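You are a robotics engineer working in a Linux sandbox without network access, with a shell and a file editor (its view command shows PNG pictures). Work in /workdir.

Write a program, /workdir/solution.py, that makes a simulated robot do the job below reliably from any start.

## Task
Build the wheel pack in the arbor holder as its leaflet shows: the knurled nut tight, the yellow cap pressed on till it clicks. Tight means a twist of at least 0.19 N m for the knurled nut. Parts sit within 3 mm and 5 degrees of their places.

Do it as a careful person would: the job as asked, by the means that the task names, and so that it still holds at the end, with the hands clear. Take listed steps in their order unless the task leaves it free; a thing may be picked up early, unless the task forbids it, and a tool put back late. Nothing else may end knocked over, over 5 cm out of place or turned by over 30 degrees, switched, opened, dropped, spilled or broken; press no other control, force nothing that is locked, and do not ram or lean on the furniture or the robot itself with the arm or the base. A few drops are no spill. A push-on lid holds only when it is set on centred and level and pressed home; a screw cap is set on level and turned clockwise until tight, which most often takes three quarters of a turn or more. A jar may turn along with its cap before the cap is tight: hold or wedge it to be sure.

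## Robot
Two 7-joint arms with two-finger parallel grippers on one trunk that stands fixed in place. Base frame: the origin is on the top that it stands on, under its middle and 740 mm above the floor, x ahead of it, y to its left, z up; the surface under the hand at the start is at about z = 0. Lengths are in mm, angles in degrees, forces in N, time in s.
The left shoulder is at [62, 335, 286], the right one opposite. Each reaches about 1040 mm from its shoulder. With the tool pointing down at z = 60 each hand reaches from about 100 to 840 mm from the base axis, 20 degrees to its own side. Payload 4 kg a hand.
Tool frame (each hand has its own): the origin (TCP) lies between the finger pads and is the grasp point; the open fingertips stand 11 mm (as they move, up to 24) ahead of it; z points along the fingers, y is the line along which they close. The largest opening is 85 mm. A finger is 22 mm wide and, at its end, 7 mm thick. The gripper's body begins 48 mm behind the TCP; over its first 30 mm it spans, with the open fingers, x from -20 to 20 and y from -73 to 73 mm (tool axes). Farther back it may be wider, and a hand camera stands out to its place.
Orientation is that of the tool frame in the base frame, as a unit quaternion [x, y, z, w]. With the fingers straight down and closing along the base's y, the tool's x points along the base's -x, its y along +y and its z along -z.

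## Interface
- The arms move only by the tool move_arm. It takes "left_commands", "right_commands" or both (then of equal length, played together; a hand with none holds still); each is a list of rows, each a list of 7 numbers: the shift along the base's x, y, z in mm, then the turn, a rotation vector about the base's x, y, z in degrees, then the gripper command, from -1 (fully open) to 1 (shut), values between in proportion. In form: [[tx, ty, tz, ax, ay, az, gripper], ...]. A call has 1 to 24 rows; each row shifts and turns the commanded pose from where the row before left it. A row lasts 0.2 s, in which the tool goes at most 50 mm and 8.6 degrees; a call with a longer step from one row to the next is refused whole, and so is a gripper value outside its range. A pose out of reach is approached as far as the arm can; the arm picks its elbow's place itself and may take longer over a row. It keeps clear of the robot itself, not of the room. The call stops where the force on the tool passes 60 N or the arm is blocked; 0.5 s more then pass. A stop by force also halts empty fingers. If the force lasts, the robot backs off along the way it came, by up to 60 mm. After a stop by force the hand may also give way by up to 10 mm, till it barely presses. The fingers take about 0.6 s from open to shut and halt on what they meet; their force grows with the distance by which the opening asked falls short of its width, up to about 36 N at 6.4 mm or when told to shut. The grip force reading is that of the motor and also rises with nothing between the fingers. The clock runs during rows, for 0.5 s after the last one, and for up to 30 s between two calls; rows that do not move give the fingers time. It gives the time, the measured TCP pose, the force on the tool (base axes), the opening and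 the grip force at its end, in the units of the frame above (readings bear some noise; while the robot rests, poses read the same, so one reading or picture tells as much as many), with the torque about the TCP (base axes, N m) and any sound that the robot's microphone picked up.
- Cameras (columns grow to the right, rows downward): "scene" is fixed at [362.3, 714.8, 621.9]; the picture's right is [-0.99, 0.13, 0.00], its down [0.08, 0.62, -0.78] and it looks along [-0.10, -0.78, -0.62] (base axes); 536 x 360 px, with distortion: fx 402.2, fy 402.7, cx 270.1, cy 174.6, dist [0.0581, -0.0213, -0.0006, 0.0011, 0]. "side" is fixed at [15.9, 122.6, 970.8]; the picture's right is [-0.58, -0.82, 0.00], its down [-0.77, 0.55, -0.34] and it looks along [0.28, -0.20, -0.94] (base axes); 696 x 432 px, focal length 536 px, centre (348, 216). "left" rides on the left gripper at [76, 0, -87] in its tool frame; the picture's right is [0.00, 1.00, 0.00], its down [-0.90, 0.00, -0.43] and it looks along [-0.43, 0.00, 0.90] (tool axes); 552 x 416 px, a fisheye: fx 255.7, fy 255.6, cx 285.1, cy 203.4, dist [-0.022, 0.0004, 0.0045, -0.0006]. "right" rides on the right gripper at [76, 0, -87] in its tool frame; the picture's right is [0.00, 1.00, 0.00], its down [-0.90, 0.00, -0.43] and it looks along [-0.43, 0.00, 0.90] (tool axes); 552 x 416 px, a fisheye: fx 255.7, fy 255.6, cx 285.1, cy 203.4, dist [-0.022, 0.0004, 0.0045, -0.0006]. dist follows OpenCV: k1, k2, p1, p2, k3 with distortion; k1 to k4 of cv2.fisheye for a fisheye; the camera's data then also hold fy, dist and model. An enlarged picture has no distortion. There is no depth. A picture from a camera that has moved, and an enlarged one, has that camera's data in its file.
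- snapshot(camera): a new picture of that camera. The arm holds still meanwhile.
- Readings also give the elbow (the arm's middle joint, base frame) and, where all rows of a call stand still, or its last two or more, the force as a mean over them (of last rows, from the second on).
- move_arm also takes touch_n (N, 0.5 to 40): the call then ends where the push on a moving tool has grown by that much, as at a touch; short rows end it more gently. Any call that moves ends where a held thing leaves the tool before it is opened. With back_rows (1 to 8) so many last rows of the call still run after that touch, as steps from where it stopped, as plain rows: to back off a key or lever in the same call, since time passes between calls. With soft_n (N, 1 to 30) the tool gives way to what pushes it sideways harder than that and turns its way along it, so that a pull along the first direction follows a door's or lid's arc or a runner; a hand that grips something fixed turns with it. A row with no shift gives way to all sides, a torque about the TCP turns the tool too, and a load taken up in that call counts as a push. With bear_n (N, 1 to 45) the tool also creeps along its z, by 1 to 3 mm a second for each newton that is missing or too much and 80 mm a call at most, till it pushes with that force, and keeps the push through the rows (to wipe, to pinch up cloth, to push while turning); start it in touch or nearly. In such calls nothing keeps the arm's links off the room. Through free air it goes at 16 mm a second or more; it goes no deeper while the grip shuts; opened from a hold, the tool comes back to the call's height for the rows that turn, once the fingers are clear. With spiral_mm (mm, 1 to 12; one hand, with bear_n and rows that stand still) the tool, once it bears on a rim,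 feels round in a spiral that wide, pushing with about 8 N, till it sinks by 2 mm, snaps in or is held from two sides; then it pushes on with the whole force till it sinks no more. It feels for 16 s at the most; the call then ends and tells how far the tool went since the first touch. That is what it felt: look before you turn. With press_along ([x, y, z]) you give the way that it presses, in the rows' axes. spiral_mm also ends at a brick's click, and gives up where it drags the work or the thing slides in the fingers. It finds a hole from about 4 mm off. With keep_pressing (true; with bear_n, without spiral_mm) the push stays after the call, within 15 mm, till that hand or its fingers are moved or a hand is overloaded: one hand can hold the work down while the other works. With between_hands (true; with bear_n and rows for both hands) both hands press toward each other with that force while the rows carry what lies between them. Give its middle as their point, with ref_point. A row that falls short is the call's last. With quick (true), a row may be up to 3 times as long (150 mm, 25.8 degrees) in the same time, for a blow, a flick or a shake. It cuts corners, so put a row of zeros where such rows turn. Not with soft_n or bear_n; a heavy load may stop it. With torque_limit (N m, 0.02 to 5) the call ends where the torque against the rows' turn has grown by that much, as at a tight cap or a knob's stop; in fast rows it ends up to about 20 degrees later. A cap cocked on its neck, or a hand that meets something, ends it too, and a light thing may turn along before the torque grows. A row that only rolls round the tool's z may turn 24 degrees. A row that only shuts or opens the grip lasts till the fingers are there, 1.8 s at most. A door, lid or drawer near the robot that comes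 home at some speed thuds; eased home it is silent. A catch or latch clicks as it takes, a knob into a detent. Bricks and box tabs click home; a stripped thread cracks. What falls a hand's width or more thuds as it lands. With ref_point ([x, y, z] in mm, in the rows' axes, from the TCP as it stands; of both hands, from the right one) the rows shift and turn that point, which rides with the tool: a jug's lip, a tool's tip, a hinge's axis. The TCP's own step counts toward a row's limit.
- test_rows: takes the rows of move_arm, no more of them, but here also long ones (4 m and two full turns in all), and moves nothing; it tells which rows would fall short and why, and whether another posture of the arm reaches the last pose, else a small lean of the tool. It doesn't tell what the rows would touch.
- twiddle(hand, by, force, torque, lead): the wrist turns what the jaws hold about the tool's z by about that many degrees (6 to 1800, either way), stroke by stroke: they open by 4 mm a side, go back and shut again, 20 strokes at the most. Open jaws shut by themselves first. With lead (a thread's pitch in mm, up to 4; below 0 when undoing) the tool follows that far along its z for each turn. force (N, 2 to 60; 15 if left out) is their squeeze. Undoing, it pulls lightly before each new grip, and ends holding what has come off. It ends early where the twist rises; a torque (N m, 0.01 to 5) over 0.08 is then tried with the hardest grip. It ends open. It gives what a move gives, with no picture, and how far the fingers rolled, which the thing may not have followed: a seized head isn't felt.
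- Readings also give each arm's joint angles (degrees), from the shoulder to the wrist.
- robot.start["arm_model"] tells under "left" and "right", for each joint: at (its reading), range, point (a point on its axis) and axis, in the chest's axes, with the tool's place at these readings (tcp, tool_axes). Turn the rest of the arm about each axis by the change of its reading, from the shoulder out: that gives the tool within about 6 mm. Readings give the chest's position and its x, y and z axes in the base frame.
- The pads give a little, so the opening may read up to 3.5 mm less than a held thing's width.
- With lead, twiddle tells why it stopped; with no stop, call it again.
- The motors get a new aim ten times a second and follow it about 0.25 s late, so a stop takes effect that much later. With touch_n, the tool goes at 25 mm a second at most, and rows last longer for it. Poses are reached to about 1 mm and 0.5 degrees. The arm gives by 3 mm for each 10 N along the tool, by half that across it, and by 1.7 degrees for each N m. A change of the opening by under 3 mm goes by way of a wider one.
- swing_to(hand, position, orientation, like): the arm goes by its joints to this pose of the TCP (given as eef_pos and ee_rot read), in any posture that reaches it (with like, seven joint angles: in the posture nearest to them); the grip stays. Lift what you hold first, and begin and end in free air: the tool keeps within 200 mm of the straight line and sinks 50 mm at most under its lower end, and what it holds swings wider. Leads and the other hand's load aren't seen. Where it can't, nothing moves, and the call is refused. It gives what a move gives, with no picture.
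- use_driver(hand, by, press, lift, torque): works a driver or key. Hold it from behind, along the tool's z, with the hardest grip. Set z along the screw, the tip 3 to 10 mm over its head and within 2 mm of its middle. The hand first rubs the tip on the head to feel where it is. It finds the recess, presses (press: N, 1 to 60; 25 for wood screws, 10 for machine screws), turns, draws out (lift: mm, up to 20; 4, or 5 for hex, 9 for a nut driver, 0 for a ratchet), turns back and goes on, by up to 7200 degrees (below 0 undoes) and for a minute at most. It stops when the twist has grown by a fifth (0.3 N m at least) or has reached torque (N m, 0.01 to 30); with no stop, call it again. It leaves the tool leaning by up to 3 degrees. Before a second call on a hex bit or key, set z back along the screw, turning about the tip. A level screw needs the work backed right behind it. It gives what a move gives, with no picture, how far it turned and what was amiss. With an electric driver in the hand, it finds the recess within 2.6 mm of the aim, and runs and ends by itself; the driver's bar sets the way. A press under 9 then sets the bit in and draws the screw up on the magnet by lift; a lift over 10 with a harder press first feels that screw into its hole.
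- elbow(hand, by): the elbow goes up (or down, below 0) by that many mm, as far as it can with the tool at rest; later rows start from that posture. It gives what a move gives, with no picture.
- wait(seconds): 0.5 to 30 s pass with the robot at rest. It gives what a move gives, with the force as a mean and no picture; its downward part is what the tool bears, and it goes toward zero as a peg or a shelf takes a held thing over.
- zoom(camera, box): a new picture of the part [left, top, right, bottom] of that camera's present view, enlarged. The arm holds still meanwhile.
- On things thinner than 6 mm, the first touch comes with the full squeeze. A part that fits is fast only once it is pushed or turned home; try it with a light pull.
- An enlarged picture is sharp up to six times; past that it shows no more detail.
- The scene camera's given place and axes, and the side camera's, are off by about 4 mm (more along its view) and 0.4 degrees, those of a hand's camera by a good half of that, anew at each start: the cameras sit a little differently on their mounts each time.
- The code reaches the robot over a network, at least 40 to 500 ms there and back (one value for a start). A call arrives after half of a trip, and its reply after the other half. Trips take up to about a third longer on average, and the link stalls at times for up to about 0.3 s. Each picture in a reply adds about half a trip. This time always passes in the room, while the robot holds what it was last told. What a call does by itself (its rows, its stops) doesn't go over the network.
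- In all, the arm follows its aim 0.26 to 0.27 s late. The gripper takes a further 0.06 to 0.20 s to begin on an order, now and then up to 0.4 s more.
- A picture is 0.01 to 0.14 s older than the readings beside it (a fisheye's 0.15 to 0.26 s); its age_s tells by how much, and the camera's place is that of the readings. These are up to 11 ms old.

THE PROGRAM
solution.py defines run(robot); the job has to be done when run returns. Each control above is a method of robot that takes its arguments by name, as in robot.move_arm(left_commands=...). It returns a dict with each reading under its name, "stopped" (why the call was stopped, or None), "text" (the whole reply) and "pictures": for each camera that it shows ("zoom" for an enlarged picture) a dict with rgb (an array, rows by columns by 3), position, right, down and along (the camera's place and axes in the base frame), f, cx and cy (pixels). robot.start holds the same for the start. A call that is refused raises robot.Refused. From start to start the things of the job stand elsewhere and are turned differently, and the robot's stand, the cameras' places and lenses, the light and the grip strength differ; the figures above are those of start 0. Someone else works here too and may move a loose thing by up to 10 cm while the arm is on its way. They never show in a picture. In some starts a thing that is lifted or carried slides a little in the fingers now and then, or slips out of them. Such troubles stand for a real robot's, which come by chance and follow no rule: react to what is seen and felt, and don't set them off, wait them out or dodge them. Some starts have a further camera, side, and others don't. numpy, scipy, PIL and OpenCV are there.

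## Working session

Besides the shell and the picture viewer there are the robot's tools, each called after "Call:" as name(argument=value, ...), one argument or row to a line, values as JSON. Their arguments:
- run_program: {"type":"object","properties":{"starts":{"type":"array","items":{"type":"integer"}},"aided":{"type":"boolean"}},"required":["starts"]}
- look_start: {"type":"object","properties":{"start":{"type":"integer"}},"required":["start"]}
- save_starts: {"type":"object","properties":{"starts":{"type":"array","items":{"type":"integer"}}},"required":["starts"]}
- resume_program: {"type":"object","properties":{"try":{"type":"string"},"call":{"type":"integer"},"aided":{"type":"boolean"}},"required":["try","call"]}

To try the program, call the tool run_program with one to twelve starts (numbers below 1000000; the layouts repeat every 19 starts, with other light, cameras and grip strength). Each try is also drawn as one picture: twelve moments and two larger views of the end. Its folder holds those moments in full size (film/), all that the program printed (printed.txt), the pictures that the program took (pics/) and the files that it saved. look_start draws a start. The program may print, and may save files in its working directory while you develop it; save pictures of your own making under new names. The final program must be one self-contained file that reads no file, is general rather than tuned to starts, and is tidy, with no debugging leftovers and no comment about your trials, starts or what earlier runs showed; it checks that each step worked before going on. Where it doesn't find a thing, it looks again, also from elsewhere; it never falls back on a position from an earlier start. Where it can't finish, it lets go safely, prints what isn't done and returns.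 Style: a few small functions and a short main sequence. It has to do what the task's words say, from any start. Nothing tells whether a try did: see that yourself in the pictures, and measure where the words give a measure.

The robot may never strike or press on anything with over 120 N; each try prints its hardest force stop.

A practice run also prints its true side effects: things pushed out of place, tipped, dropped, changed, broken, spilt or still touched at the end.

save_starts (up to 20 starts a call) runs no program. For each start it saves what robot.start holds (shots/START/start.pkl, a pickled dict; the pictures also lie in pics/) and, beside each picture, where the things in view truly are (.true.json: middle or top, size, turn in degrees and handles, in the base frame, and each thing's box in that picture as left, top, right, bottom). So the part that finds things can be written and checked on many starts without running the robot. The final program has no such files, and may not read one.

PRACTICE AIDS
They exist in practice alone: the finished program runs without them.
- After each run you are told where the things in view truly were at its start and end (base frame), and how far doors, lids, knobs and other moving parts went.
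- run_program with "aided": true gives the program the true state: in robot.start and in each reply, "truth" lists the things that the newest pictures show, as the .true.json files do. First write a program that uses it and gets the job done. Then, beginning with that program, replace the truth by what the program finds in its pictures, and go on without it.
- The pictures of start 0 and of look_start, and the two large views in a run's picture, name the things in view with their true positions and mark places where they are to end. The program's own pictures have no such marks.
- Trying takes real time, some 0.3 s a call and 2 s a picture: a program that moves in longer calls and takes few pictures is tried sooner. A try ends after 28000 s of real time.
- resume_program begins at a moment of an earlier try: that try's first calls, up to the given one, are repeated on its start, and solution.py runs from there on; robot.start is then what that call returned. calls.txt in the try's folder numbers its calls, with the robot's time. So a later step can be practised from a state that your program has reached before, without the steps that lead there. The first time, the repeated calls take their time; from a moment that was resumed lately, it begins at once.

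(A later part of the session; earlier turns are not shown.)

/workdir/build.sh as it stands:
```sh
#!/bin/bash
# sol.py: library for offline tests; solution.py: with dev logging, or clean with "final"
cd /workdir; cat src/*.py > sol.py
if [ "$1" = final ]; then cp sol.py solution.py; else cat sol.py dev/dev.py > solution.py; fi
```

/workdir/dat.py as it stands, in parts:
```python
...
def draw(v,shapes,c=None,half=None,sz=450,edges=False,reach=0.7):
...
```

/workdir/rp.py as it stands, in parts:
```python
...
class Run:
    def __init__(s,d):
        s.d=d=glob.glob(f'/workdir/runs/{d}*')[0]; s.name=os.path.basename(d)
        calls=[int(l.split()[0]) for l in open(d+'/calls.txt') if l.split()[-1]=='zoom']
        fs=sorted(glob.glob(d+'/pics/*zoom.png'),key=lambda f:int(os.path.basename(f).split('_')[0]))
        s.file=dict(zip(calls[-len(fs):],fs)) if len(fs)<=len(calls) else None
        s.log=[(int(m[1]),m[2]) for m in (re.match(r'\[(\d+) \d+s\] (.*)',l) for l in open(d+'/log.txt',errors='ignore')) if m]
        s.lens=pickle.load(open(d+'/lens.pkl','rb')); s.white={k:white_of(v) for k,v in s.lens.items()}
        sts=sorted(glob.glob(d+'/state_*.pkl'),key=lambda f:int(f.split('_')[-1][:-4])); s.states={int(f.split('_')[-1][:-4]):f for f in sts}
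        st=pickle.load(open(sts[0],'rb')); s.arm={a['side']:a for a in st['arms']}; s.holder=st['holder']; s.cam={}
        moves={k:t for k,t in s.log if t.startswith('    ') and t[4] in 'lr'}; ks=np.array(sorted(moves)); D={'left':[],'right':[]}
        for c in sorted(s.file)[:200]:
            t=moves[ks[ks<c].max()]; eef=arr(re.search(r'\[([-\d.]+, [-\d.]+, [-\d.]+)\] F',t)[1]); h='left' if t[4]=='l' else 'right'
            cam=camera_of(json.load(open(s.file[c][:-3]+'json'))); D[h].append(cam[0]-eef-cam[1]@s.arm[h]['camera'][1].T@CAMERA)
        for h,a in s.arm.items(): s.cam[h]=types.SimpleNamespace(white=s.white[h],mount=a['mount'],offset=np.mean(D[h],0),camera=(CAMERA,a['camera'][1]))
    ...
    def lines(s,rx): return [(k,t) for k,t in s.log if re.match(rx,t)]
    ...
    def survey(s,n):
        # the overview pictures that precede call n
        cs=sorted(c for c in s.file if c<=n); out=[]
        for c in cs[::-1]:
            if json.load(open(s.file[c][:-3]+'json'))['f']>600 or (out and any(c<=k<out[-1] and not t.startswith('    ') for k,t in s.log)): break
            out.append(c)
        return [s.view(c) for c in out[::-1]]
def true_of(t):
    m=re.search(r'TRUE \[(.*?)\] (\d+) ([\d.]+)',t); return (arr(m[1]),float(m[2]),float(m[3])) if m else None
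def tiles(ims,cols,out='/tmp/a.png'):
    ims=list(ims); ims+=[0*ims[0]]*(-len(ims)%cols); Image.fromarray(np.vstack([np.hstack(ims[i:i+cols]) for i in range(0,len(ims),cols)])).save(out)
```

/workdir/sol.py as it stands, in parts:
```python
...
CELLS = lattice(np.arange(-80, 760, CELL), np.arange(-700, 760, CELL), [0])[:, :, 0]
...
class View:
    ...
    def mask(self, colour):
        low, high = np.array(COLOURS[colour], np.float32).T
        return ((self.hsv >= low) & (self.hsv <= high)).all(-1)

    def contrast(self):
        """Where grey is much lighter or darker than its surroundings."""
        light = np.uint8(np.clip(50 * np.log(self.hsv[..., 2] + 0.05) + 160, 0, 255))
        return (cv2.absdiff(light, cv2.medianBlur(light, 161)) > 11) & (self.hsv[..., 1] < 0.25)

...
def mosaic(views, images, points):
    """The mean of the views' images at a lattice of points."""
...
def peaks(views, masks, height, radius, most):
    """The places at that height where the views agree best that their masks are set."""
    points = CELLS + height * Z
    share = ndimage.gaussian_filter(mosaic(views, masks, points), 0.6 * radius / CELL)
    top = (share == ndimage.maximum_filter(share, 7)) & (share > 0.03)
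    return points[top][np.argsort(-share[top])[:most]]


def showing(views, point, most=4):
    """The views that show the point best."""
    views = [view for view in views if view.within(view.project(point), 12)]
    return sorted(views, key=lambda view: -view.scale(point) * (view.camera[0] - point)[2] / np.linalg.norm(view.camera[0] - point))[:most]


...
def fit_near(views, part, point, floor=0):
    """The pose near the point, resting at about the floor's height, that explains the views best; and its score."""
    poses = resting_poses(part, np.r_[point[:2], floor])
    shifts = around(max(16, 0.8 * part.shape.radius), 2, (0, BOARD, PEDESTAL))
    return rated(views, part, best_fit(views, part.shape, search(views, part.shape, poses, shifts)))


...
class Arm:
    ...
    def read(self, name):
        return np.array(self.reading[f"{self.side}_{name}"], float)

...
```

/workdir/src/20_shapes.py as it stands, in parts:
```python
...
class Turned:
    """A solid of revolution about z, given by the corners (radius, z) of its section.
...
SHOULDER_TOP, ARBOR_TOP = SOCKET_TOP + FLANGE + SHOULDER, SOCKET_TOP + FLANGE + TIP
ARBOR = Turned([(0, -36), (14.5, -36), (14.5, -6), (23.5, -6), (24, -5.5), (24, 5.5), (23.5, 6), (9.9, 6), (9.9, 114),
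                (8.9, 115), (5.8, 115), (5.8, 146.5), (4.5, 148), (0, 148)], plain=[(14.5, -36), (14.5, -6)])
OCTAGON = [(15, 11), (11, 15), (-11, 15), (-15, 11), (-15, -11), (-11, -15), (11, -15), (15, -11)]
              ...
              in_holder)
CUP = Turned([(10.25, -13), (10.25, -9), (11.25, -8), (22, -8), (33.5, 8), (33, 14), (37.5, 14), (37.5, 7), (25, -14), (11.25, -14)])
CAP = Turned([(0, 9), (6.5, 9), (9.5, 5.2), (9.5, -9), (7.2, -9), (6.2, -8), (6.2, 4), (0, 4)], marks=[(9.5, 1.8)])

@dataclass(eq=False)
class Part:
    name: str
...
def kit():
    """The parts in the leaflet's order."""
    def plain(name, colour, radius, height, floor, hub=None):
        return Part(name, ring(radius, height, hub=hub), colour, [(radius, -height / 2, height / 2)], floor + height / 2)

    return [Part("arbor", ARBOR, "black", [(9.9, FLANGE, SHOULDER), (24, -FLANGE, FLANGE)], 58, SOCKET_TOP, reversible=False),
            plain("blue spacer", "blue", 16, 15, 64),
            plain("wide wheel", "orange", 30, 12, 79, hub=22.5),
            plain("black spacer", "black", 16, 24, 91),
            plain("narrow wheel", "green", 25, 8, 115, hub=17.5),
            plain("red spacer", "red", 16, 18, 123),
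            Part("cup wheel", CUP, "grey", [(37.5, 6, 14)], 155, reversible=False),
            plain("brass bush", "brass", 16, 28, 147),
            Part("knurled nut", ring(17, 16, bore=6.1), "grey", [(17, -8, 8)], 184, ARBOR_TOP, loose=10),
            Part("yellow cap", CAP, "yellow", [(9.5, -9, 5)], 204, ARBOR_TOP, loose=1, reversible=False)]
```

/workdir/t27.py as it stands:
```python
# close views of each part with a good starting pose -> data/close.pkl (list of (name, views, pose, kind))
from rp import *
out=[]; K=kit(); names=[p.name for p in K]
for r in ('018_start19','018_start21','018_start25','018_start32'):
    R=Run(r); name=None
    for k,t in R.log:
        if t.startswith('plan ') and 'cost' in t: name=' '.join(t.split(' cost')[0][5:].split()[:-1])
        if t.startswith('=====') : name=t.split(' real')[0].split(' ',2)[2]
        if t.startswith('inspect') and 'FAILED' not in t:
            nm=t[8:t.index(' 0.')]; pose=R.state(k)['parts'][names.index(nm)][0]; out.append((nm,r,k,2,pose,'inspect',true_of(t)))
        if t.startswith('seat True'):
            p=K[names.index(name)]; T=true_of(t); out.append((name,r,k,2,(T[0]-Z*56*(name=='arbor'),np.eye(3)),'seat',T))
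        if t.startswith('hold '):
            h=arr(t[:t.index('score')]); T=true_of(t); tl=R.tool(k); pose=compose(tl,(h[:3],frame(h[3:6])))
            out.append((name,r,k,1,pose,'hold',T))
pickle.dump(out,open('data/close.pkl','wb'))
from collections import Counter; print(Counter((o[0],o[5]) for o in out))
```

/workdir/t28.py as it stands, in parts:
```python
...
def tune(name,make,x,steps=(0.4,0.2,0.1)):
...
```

View /tmp/a.png

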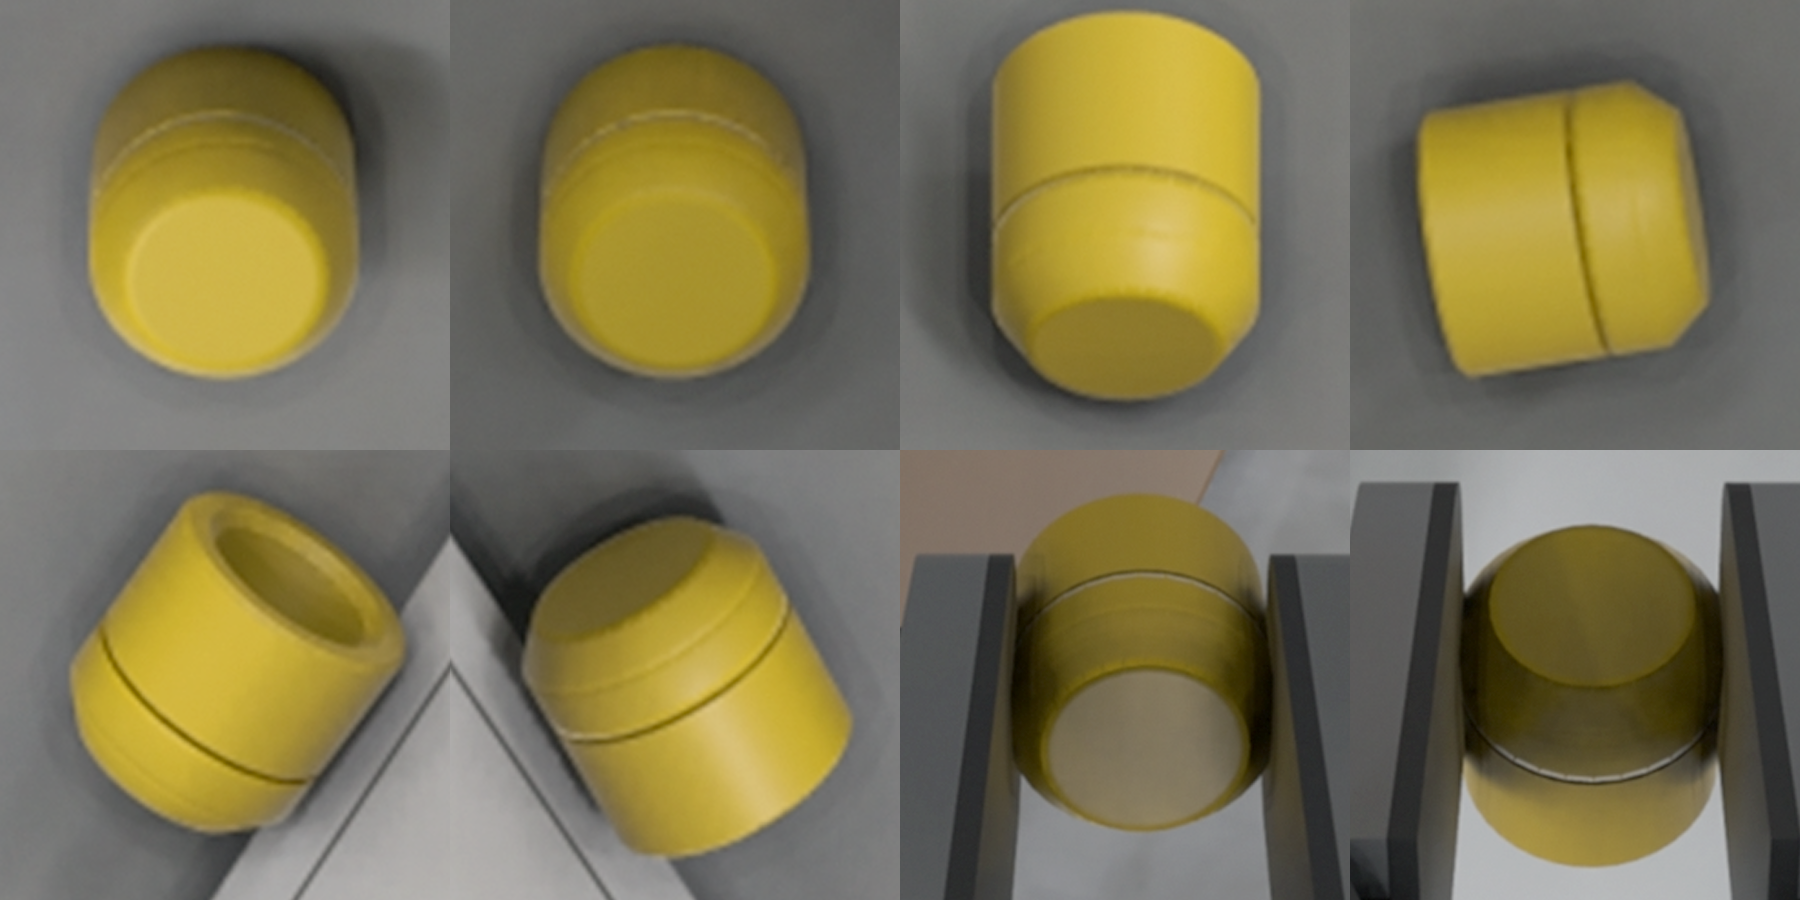

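```bash
cd /workdir; python3 - <<'E'
p='rp.py'; s=open(p).read()
a="        s.file=dict(zip(calls[-len(fs):],fs)) if len(fs)<=len(calls) else None\n"
s=s.replace(a,'')
s=s.replace("        s.lens=pickle","        for k,t in s.log:\n            if 'REFUSED' in t: calls=[c+(c>=k) for c in calls]\n"+a+"        s.lens=pickle")
open(p,'w').write(s)
E
python3 t27.py; time python3 t28.py
```

```text
Counter({('arbor', 'hold'): 14, ('yellow cap', 'inspect'): 13, ('yellow cap', 'hold'): 13, ('arbor', 'inspect'): 7, ('blue spacer', 'hold'): 7, ('wide wheel', 'hold'): 5, ('brass bush', 'hold'): 5, ('black spacer', 'inspect'): 4, ('black spacer', 'hold'): 4, ('narrow wheel', 'hold'): 4, ('red spacer', 'hold'): 4, ('cup wheel', 'hold'): 4, ('knurled nut', 'hold'): 4, ('knurled nut', 'seat'): 4, ('brass bush', 'inspect'): 3, ('arbor', 'seat'): 2, ('blue spacer', 'inspect'): 2, ('blue spacer', 'seat'): 2, ('wide wheel', 'inspect'): 2, ('wide wheel', 'seat'): 2, ('black spacer', 'seat'): 2, ('narrow wheel', 'inspect'): 2, ('narrow wheel', 'seat'): 2, ('red spacer', 'inspect'): 2, ('red spacer', 'seat'): 2, ('cup wheel', 'inspect'): 2, ('cup wheel', 'seat'): 2, ('brass bush', 'seat'): 2, ('knurled nut', 'inspect'): 2, ('yellow cap', 'seat'): 2})
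yellow cap 14 start 0.47 [28. 44. 48. 37. 37. 57. 58. 31. 61. 60. 33. 57. 57. 51.]
[6.9, 9.5, 5.9, 1.7, 7.6, 6.2] 0.578 [56. 52. 61. 35. 64. 63. 59. 64. 61. 60. 64. 57. 58. 56.]
[7.3, 9.5, 6.1, 1.5, 7.4, 6.2] 0.602 [62. 59. 62. 36. 68. 66. 59. 65. 62. 62. 64. 59. 58. 60.]
[7.1, 9.4, 6.2, 1.5, 7.4, 6.3] 0.626 [58. 59. 64. 34. 70. 71. 64. 70. 66. 66. 68. 63. 64. 58.]
err [[-0.2, 0.1, 0.7], [-0.9, 1.5, -0.7], [-1.7, 0.9, -1.4], [1.2, 1.7, -0.1], [-1.5, -1.5, -0.1], [-0.4, -0.8, -0.7], [0.1, 0.0, 0.8], [-0.0, 0.0, 1.3], [0.1, 0.0, 0.5], [0.3, 0.0, 0.3], [-0.0, -0.1, 0.9], [0.2, 0.1, 0.5], [0.0, -0.0, 0.5], [0.1, -0.2, 0.3]]
real	0m4.485s
user	0m4.412s
sys	0m0.283s
```

View /tmp/a.png

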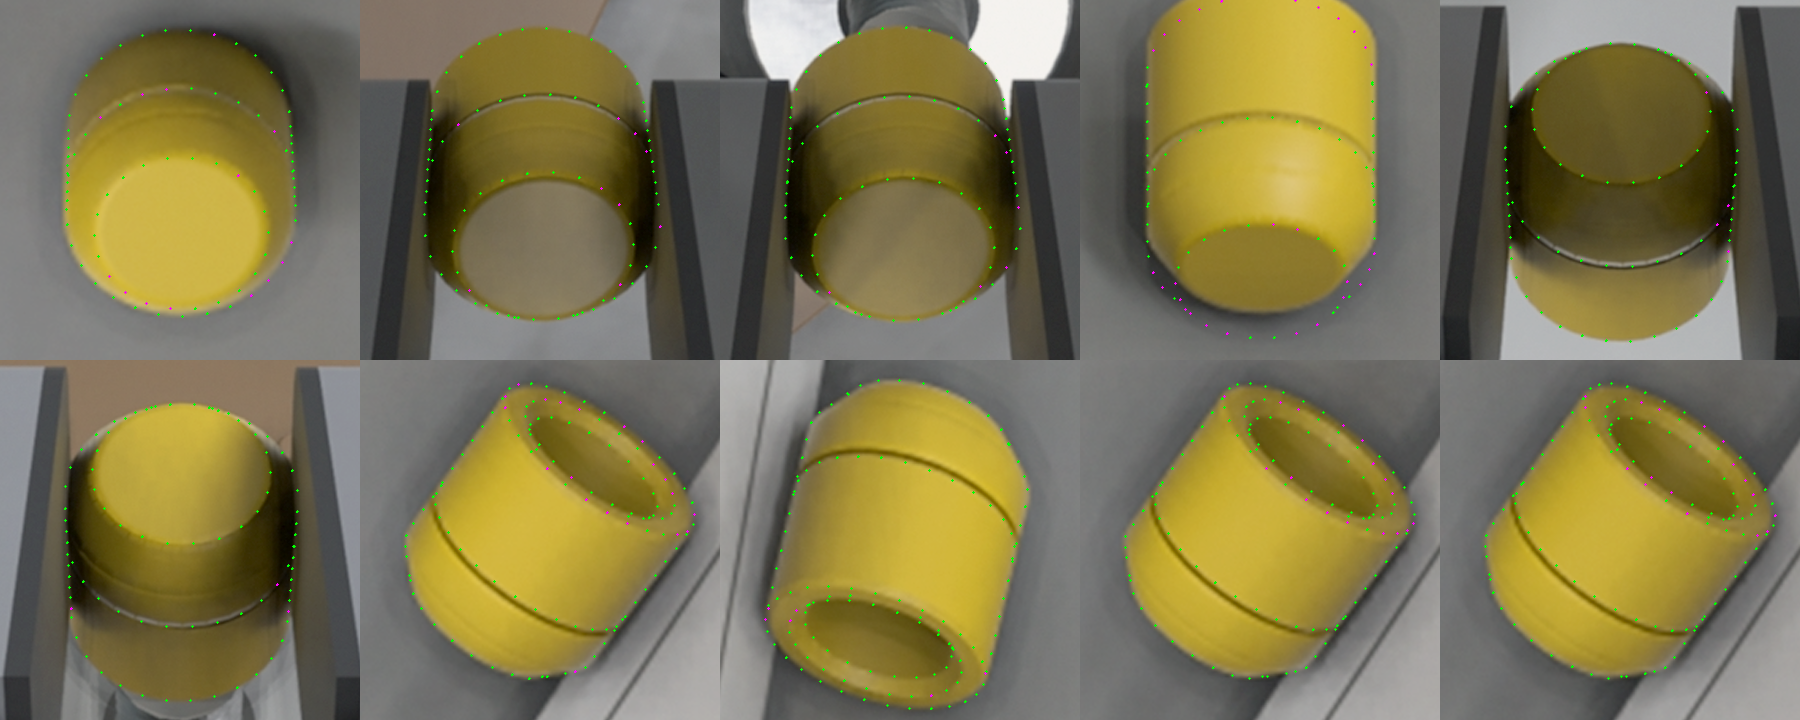

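```bash
cd /workdir; cat > t29.py <<'E'
from t28 import *
w=sys.argv[1]
if w=='cap':
    tune('yellow cap',lambda rt,zc,zs,rb,ri,cb: Turned([(0,9),(rt,9),(9.5,zc),(9.5,-9+cb),(9.5-cb,-9),(rb,-9),(ri,-8),(ri,4),(0,4)],marks=[(9.5,zs)],smooth=[(9.5,zc),(9.5,-9+cb),(rb,-9)]),[7,6.4,1.5,7.4,6.2,0.5],steps=(.2,.1))
if w=='cup':
    tune('cup wheel',lambda a,b,c,d,e,f,g,h: Turned([(10.25,-13),(10.25,a-1),(11.25,a),(b,a),(c,d),(e,14),(37.5,14),(37.5,f),(g,-14),(11.25,-14)],marks=[(h,a)]),[-8,22,33.5,8,33,7,25,17],steps=(1.5,.8,.4,.2))
if w=='arbor':
    tune('arbor',lambda a,b,c,d,e,f,g: Turned([(0,-36),(14.5,-36),(14.5,-6),(24-a,-6),(24,-6+a),(24,6-a),(24-a,6),(b,6),(b,c-d),(b-d,c),(e,c),(e,148-f),(g,148),(0,148)],plain=[(14.5,-36),(14.5,-6)]),[.5,9.9,115,1,5.8,1.5,4.5])
E
python3 t29.py cap; python3 t29.py arbor; cp /tmp/a.png /tmp/b.png; python3 t29.py cup
```

```text
yellow cap 14 start 0.492 [30. 47. 47. 36.  8. 58. 68. 36. 70. 70. 37. 67. 67. 48.]
[7.2, 6.4, 1.5, 7.8, 6.2, 0.5] 0.586 [64. 46. 49. 36. 68. 66. 71. 38. 72. 73. 42. 70. 69. 57.]
[7.2, 6.2, 1.5, 7.8, 6.2, 0.5] 0.626 [65. 47. 63. 35. 68. 64. 71. 73. 73. 74. 44. 70. 69. 59.]
err [[-0.2, 0.1, 0.3], [-0.2, 0.6, 0.6], [-1.7, 1.0, -1.8], [1.2, 1.8, -0.2], [-1.7, -1.9, -0.3], [-0.4, -0.9, -1.1], [0.1, 0.1, 0.8], [-0.0, 0.1, 1.2], [0.1, 0.1, 0.5], [0.3, 0.1, 0.3], [1.2, 0.8, -1.9], [0.2, 0.2, 0.5], [0.0, 0.1, 0.5], [0.1, -0.2, 0.2]]
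arbor 14 start 0.539 [50. 61. 61. 63. 57. 54. 58. 53. 49. 59. 49. 53. 45. 43.]
[0.1, 9.9, 115.4, 1.4, 5.8, 2.3, 4.9] 0.568 [52. 64. 62. 65. 60. 58. 64. 53. 59. 70. 51. 47. 44. 44.]
[0.3, 9.9, 115.4, 1.6, 5.8, 2.3, 4.9] 0.572 [52. 63. 62. 64. 62. 59. 61. 57. 58. 70. 52. 50. 45. 46.]
[0.3, 9.9, 115.4, 1.6, 5.8, 2.3, 4.9] 0.572 [52. 63. 62. 64. 62. 59. 62. 57. 58. 70. 52. 50. 45. 46.]
err [[-0.4, 0.3, -0.0], [-0.5, 0.8, -1.6], [-1.6, -1.6, 1.3], [-1.4, -1.9, 0.6], [-0.2, 0.2, 0.3], [0.4, 0.5, 0.1], [0.3, 0.5, -1.7], [-0.4, -0.0, 0.7], [-1.1, -0.4, -1.5], [-0.0, 0.0, -0.4], [-0.3, -0.2, -0.5], [-0.0, 0.1, 0.1], [1.4, 0.5, -1.7], [0.4, -0.3, -0.4]]
cup wheel 8 start 0.312 [21. 41. 24. 28. 33. 34. 37. 31.]
[-8.0, 23.5, 32.0, 8.0, 33.0, 7.0, 25.0, 14.0] 0.378 [36. 41. 39. 32. 37. 42. 42. 34.]
[-8.0, 22.7, 32.8, 7.2, 33.8, 6.2, 25.0, 13.2] 0.504 [42. 57. 59. 41. 47. 58. 58. 41.]
[-8.0, 22.7, 33.2, 6.8, 33.4, 6.6, 25.0, 12.4] 0.56 [51. 60. 59. 47. 57. 59. 63. 51.]
[-7.8, 22.5, 33.2, 6.8, 33.6, 6.6, 25.0, 12.4] 0.576 [51. 60. 62. 48. 59. 61. 66. 53.]
err [[-0.0, -0.3, -0.0], [0.3, 0.5, 0.3], [-0.3, 0.3, 0.3], [0.2, -0.4, 0.4], [-0.1, 0.2, -0.2], [-0.6, 0.1, -0.9], [-0.6, -0.2, -0.5], [-0.5, 0.0, -0.1]]
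```

View /tmp/a.png

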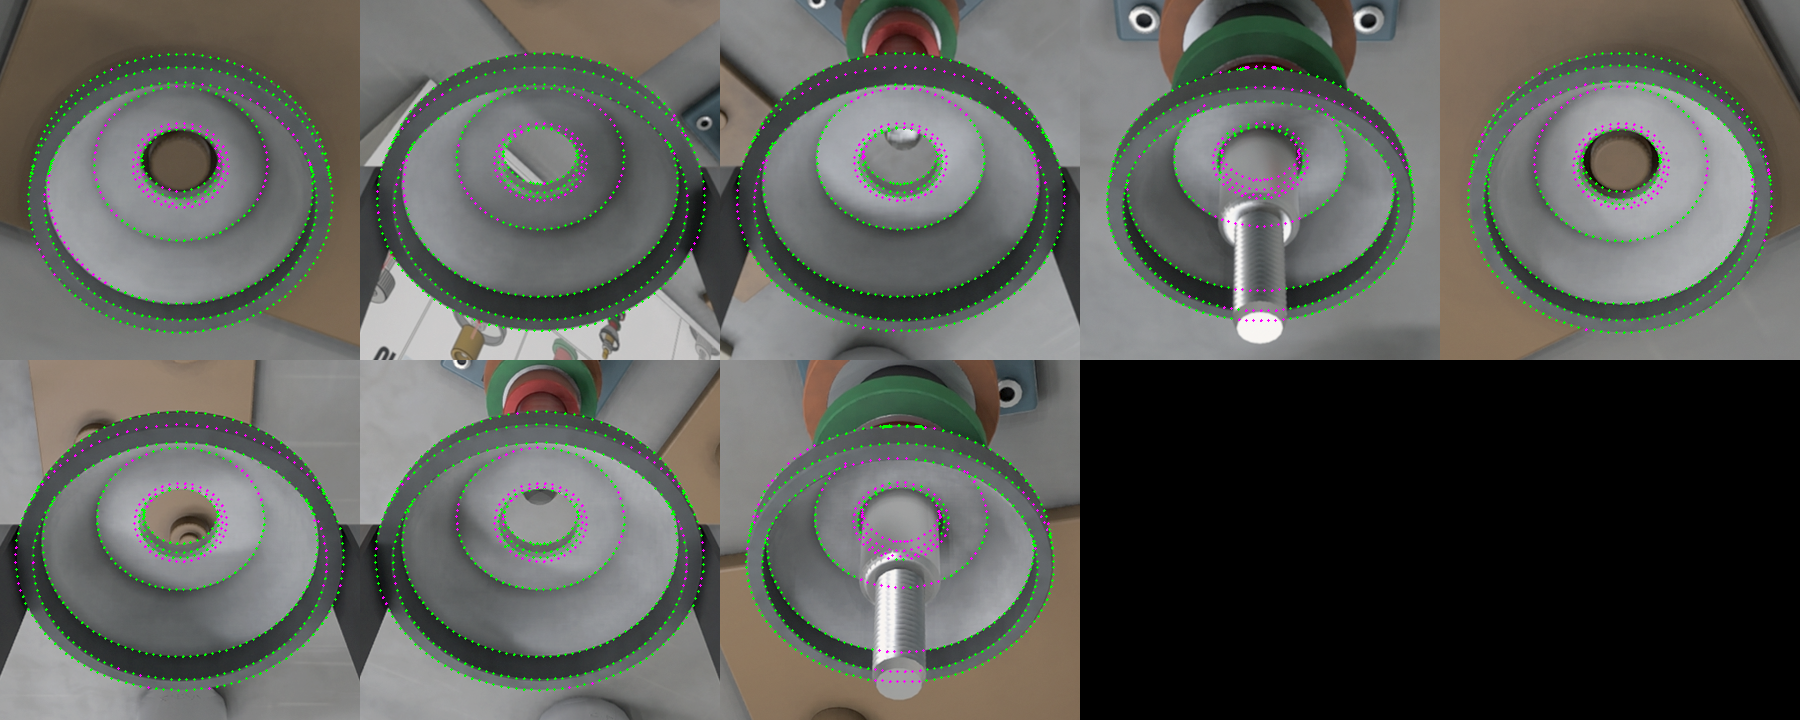

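View /tmp/b.png

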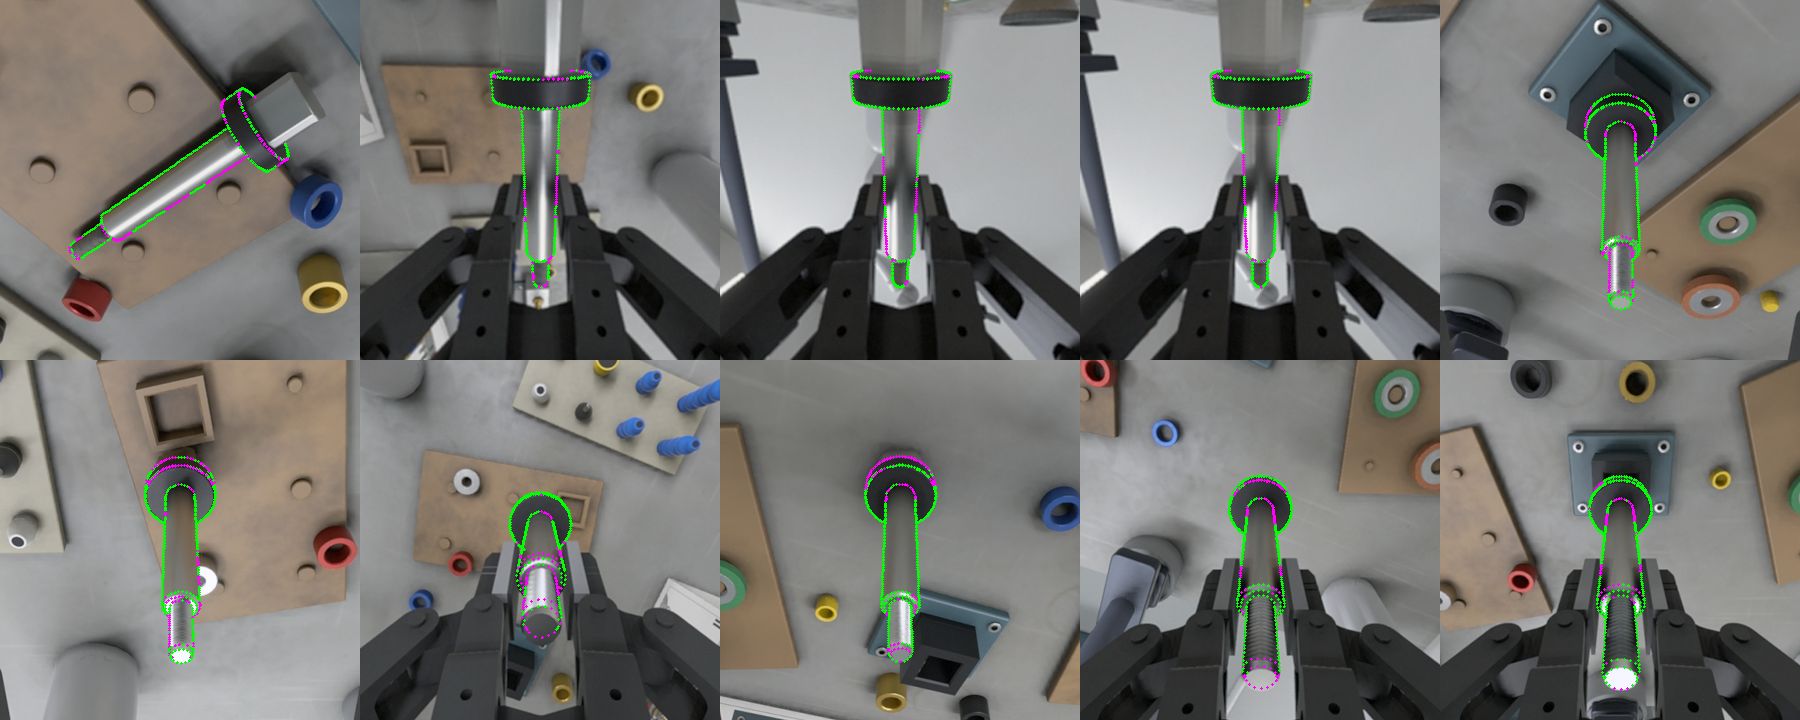

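```bash
cd /workdir; python3 - <<'E'
p='src/20_shapes.py'; s=open(p).read()
i=s.index('CUP = Turned'); j=s.index('@dataclass(eq=False)\nclass Part')
s=s[:i]+'''CUP = Turned([(10.25, -13), (10.25, -8), (22.5, -8), (33.3, 6.7), (33.5, 14), (37.5, 14), (37.5, 6.6), (25, -14), (11.25, -14)])
CAP = Turned([(0, 9), (7.1, 9), (9.5, 6.3), (9.5, -8.5), (9, -9), (7.6, -9), (6.2, -8), (6.2, 4), (0, 4)],
             marks=[(9.5, 1.5)], smooth=[(9.5, 6.3), (9.5, -8.5), (7.6, -9)])


'''+s[j:]
s=s.replace("(9.9, 114),\n                (8.9, 115), (5.8, 115), (5.8, 146.5), (4.5, 148), (0, 148)], plain=[(14.5, -36), (14.5, -6)])","(9.9, 113.8),\n                (8.5, 115.2), (5.8, 115.2), (5.8, 146), (4.8, 148), (0, 148)], smooth=[(23.5, -6), (23.5, 6)], plain=[(14.5, -36), (14.5, -6)])")
s=s.replace('[(9.5, -9, 5)], 204','[(9.5, -8.5, 6)], 204')
open(p,'w').write(s)
E
./build.sh; grep -a 'find arbor' runs/018_start21/log.txt | cut -c1-150 | head -8
cat > t30.py <<'E'
from rp import *
R=Run('018_start19'); vs=R.survey(92); print(len(vs)); p=kit()[8]; T=np.array([417,78,8.])
masks=[v.contrast() for v in vs]; sd=peaks(vs,masks,20,17,200); d=np.linalg.norm((sd-T)[:,:2],axis=1); print(d.argmin(),d.min()); print(fit_near(showing(vs,T),p,T)[1])
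ims=[draw(v,[],T,60,300) for v in showing(vs,T)]
m=mosaic(vs,masks,CELLS+20*Z); cv2.imwrite('/tmp/b.png',np.uint8(255*m)[::-1,::-1])
R=Run('018_start21'); k,t=R.lines('find arbor')[1]; vs=R.survey(k); T=true_of(t)[0]; p=kit()[0]
masks=[v.mask('black') for v in vs]; sd=peaks(vs,masks,20,24,200); d=np.linalg.norm((sd-T)[:,:2],axis=1); print([(int(i),sd[i],int(d[i])) for i in np.argsort(d)[:4]])
ims+=[draw(v,[],T,120,300) for v in showing(vs,T)]
tiles(ims,4)
E
python3 t30.py
```

```text
[89 168s] find arbor 0.60 [309.  239.5 104. ] tilt 0.2 yaw 88.2 TRUE [309.0, 239.0, 104.0] 0 21.0 11s
[247 544s] find arbor 0.34 [ 321.2 -139.9   14.9] tilt 97.6 yaw 41.8 TRUE [365.0, -10.0, 242.0] 0 10.0 5s
[331 680s] find arbor 0.37 [ 321.3 -140.6   16.6] tilt 97.9 yaw 49.7 TRUE [365.0, -10.0, 242.0] 0 10.0 5s
[406 828s] find arbor 0.33 [ 321.4 -139.9   15.3] tilt 97.5 yaw 44.7 TRUE [365.0, -10.0, 242.0] 0 10.0 5s
[490 964s] find arbor 0.38 [ 321.4 -140.9   17. ] tilt 98.2 yaw 46.8 TRUE [365.0, -10.0, 242.0] 0 10.0 6s
[565 1118s] find arbor 0.31 [ 321.3 -140.1   15.7] tilt 97.1 yaw 43.3 TRUE [365.0, -10.0, 242.0] 0 10.0 6s
[649 1254s] find arbor 0.38 [ 321.1 -140.8   16.2] tilt 98.1 yaw 47.6 TRUE [365.0, -10.0, 242.0] 0 10.0 7s
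[724 1406s] find arbor 0.27 [ 324.2 -144.    15.9] tilt 96.0 yaw 34.6 TRUE [365.0, -10.0, 242.0] 0 10.0 5s
18
35 8.54400374531753
0.7056540885037315
[(0, array([372., -22.,  20.]), 13), (18, array([464., -34.,  20.]), 101), (2, array([ 382., -120.,   20.]), 111), (1, array([460.,  70.,  20.]), 124)]
```

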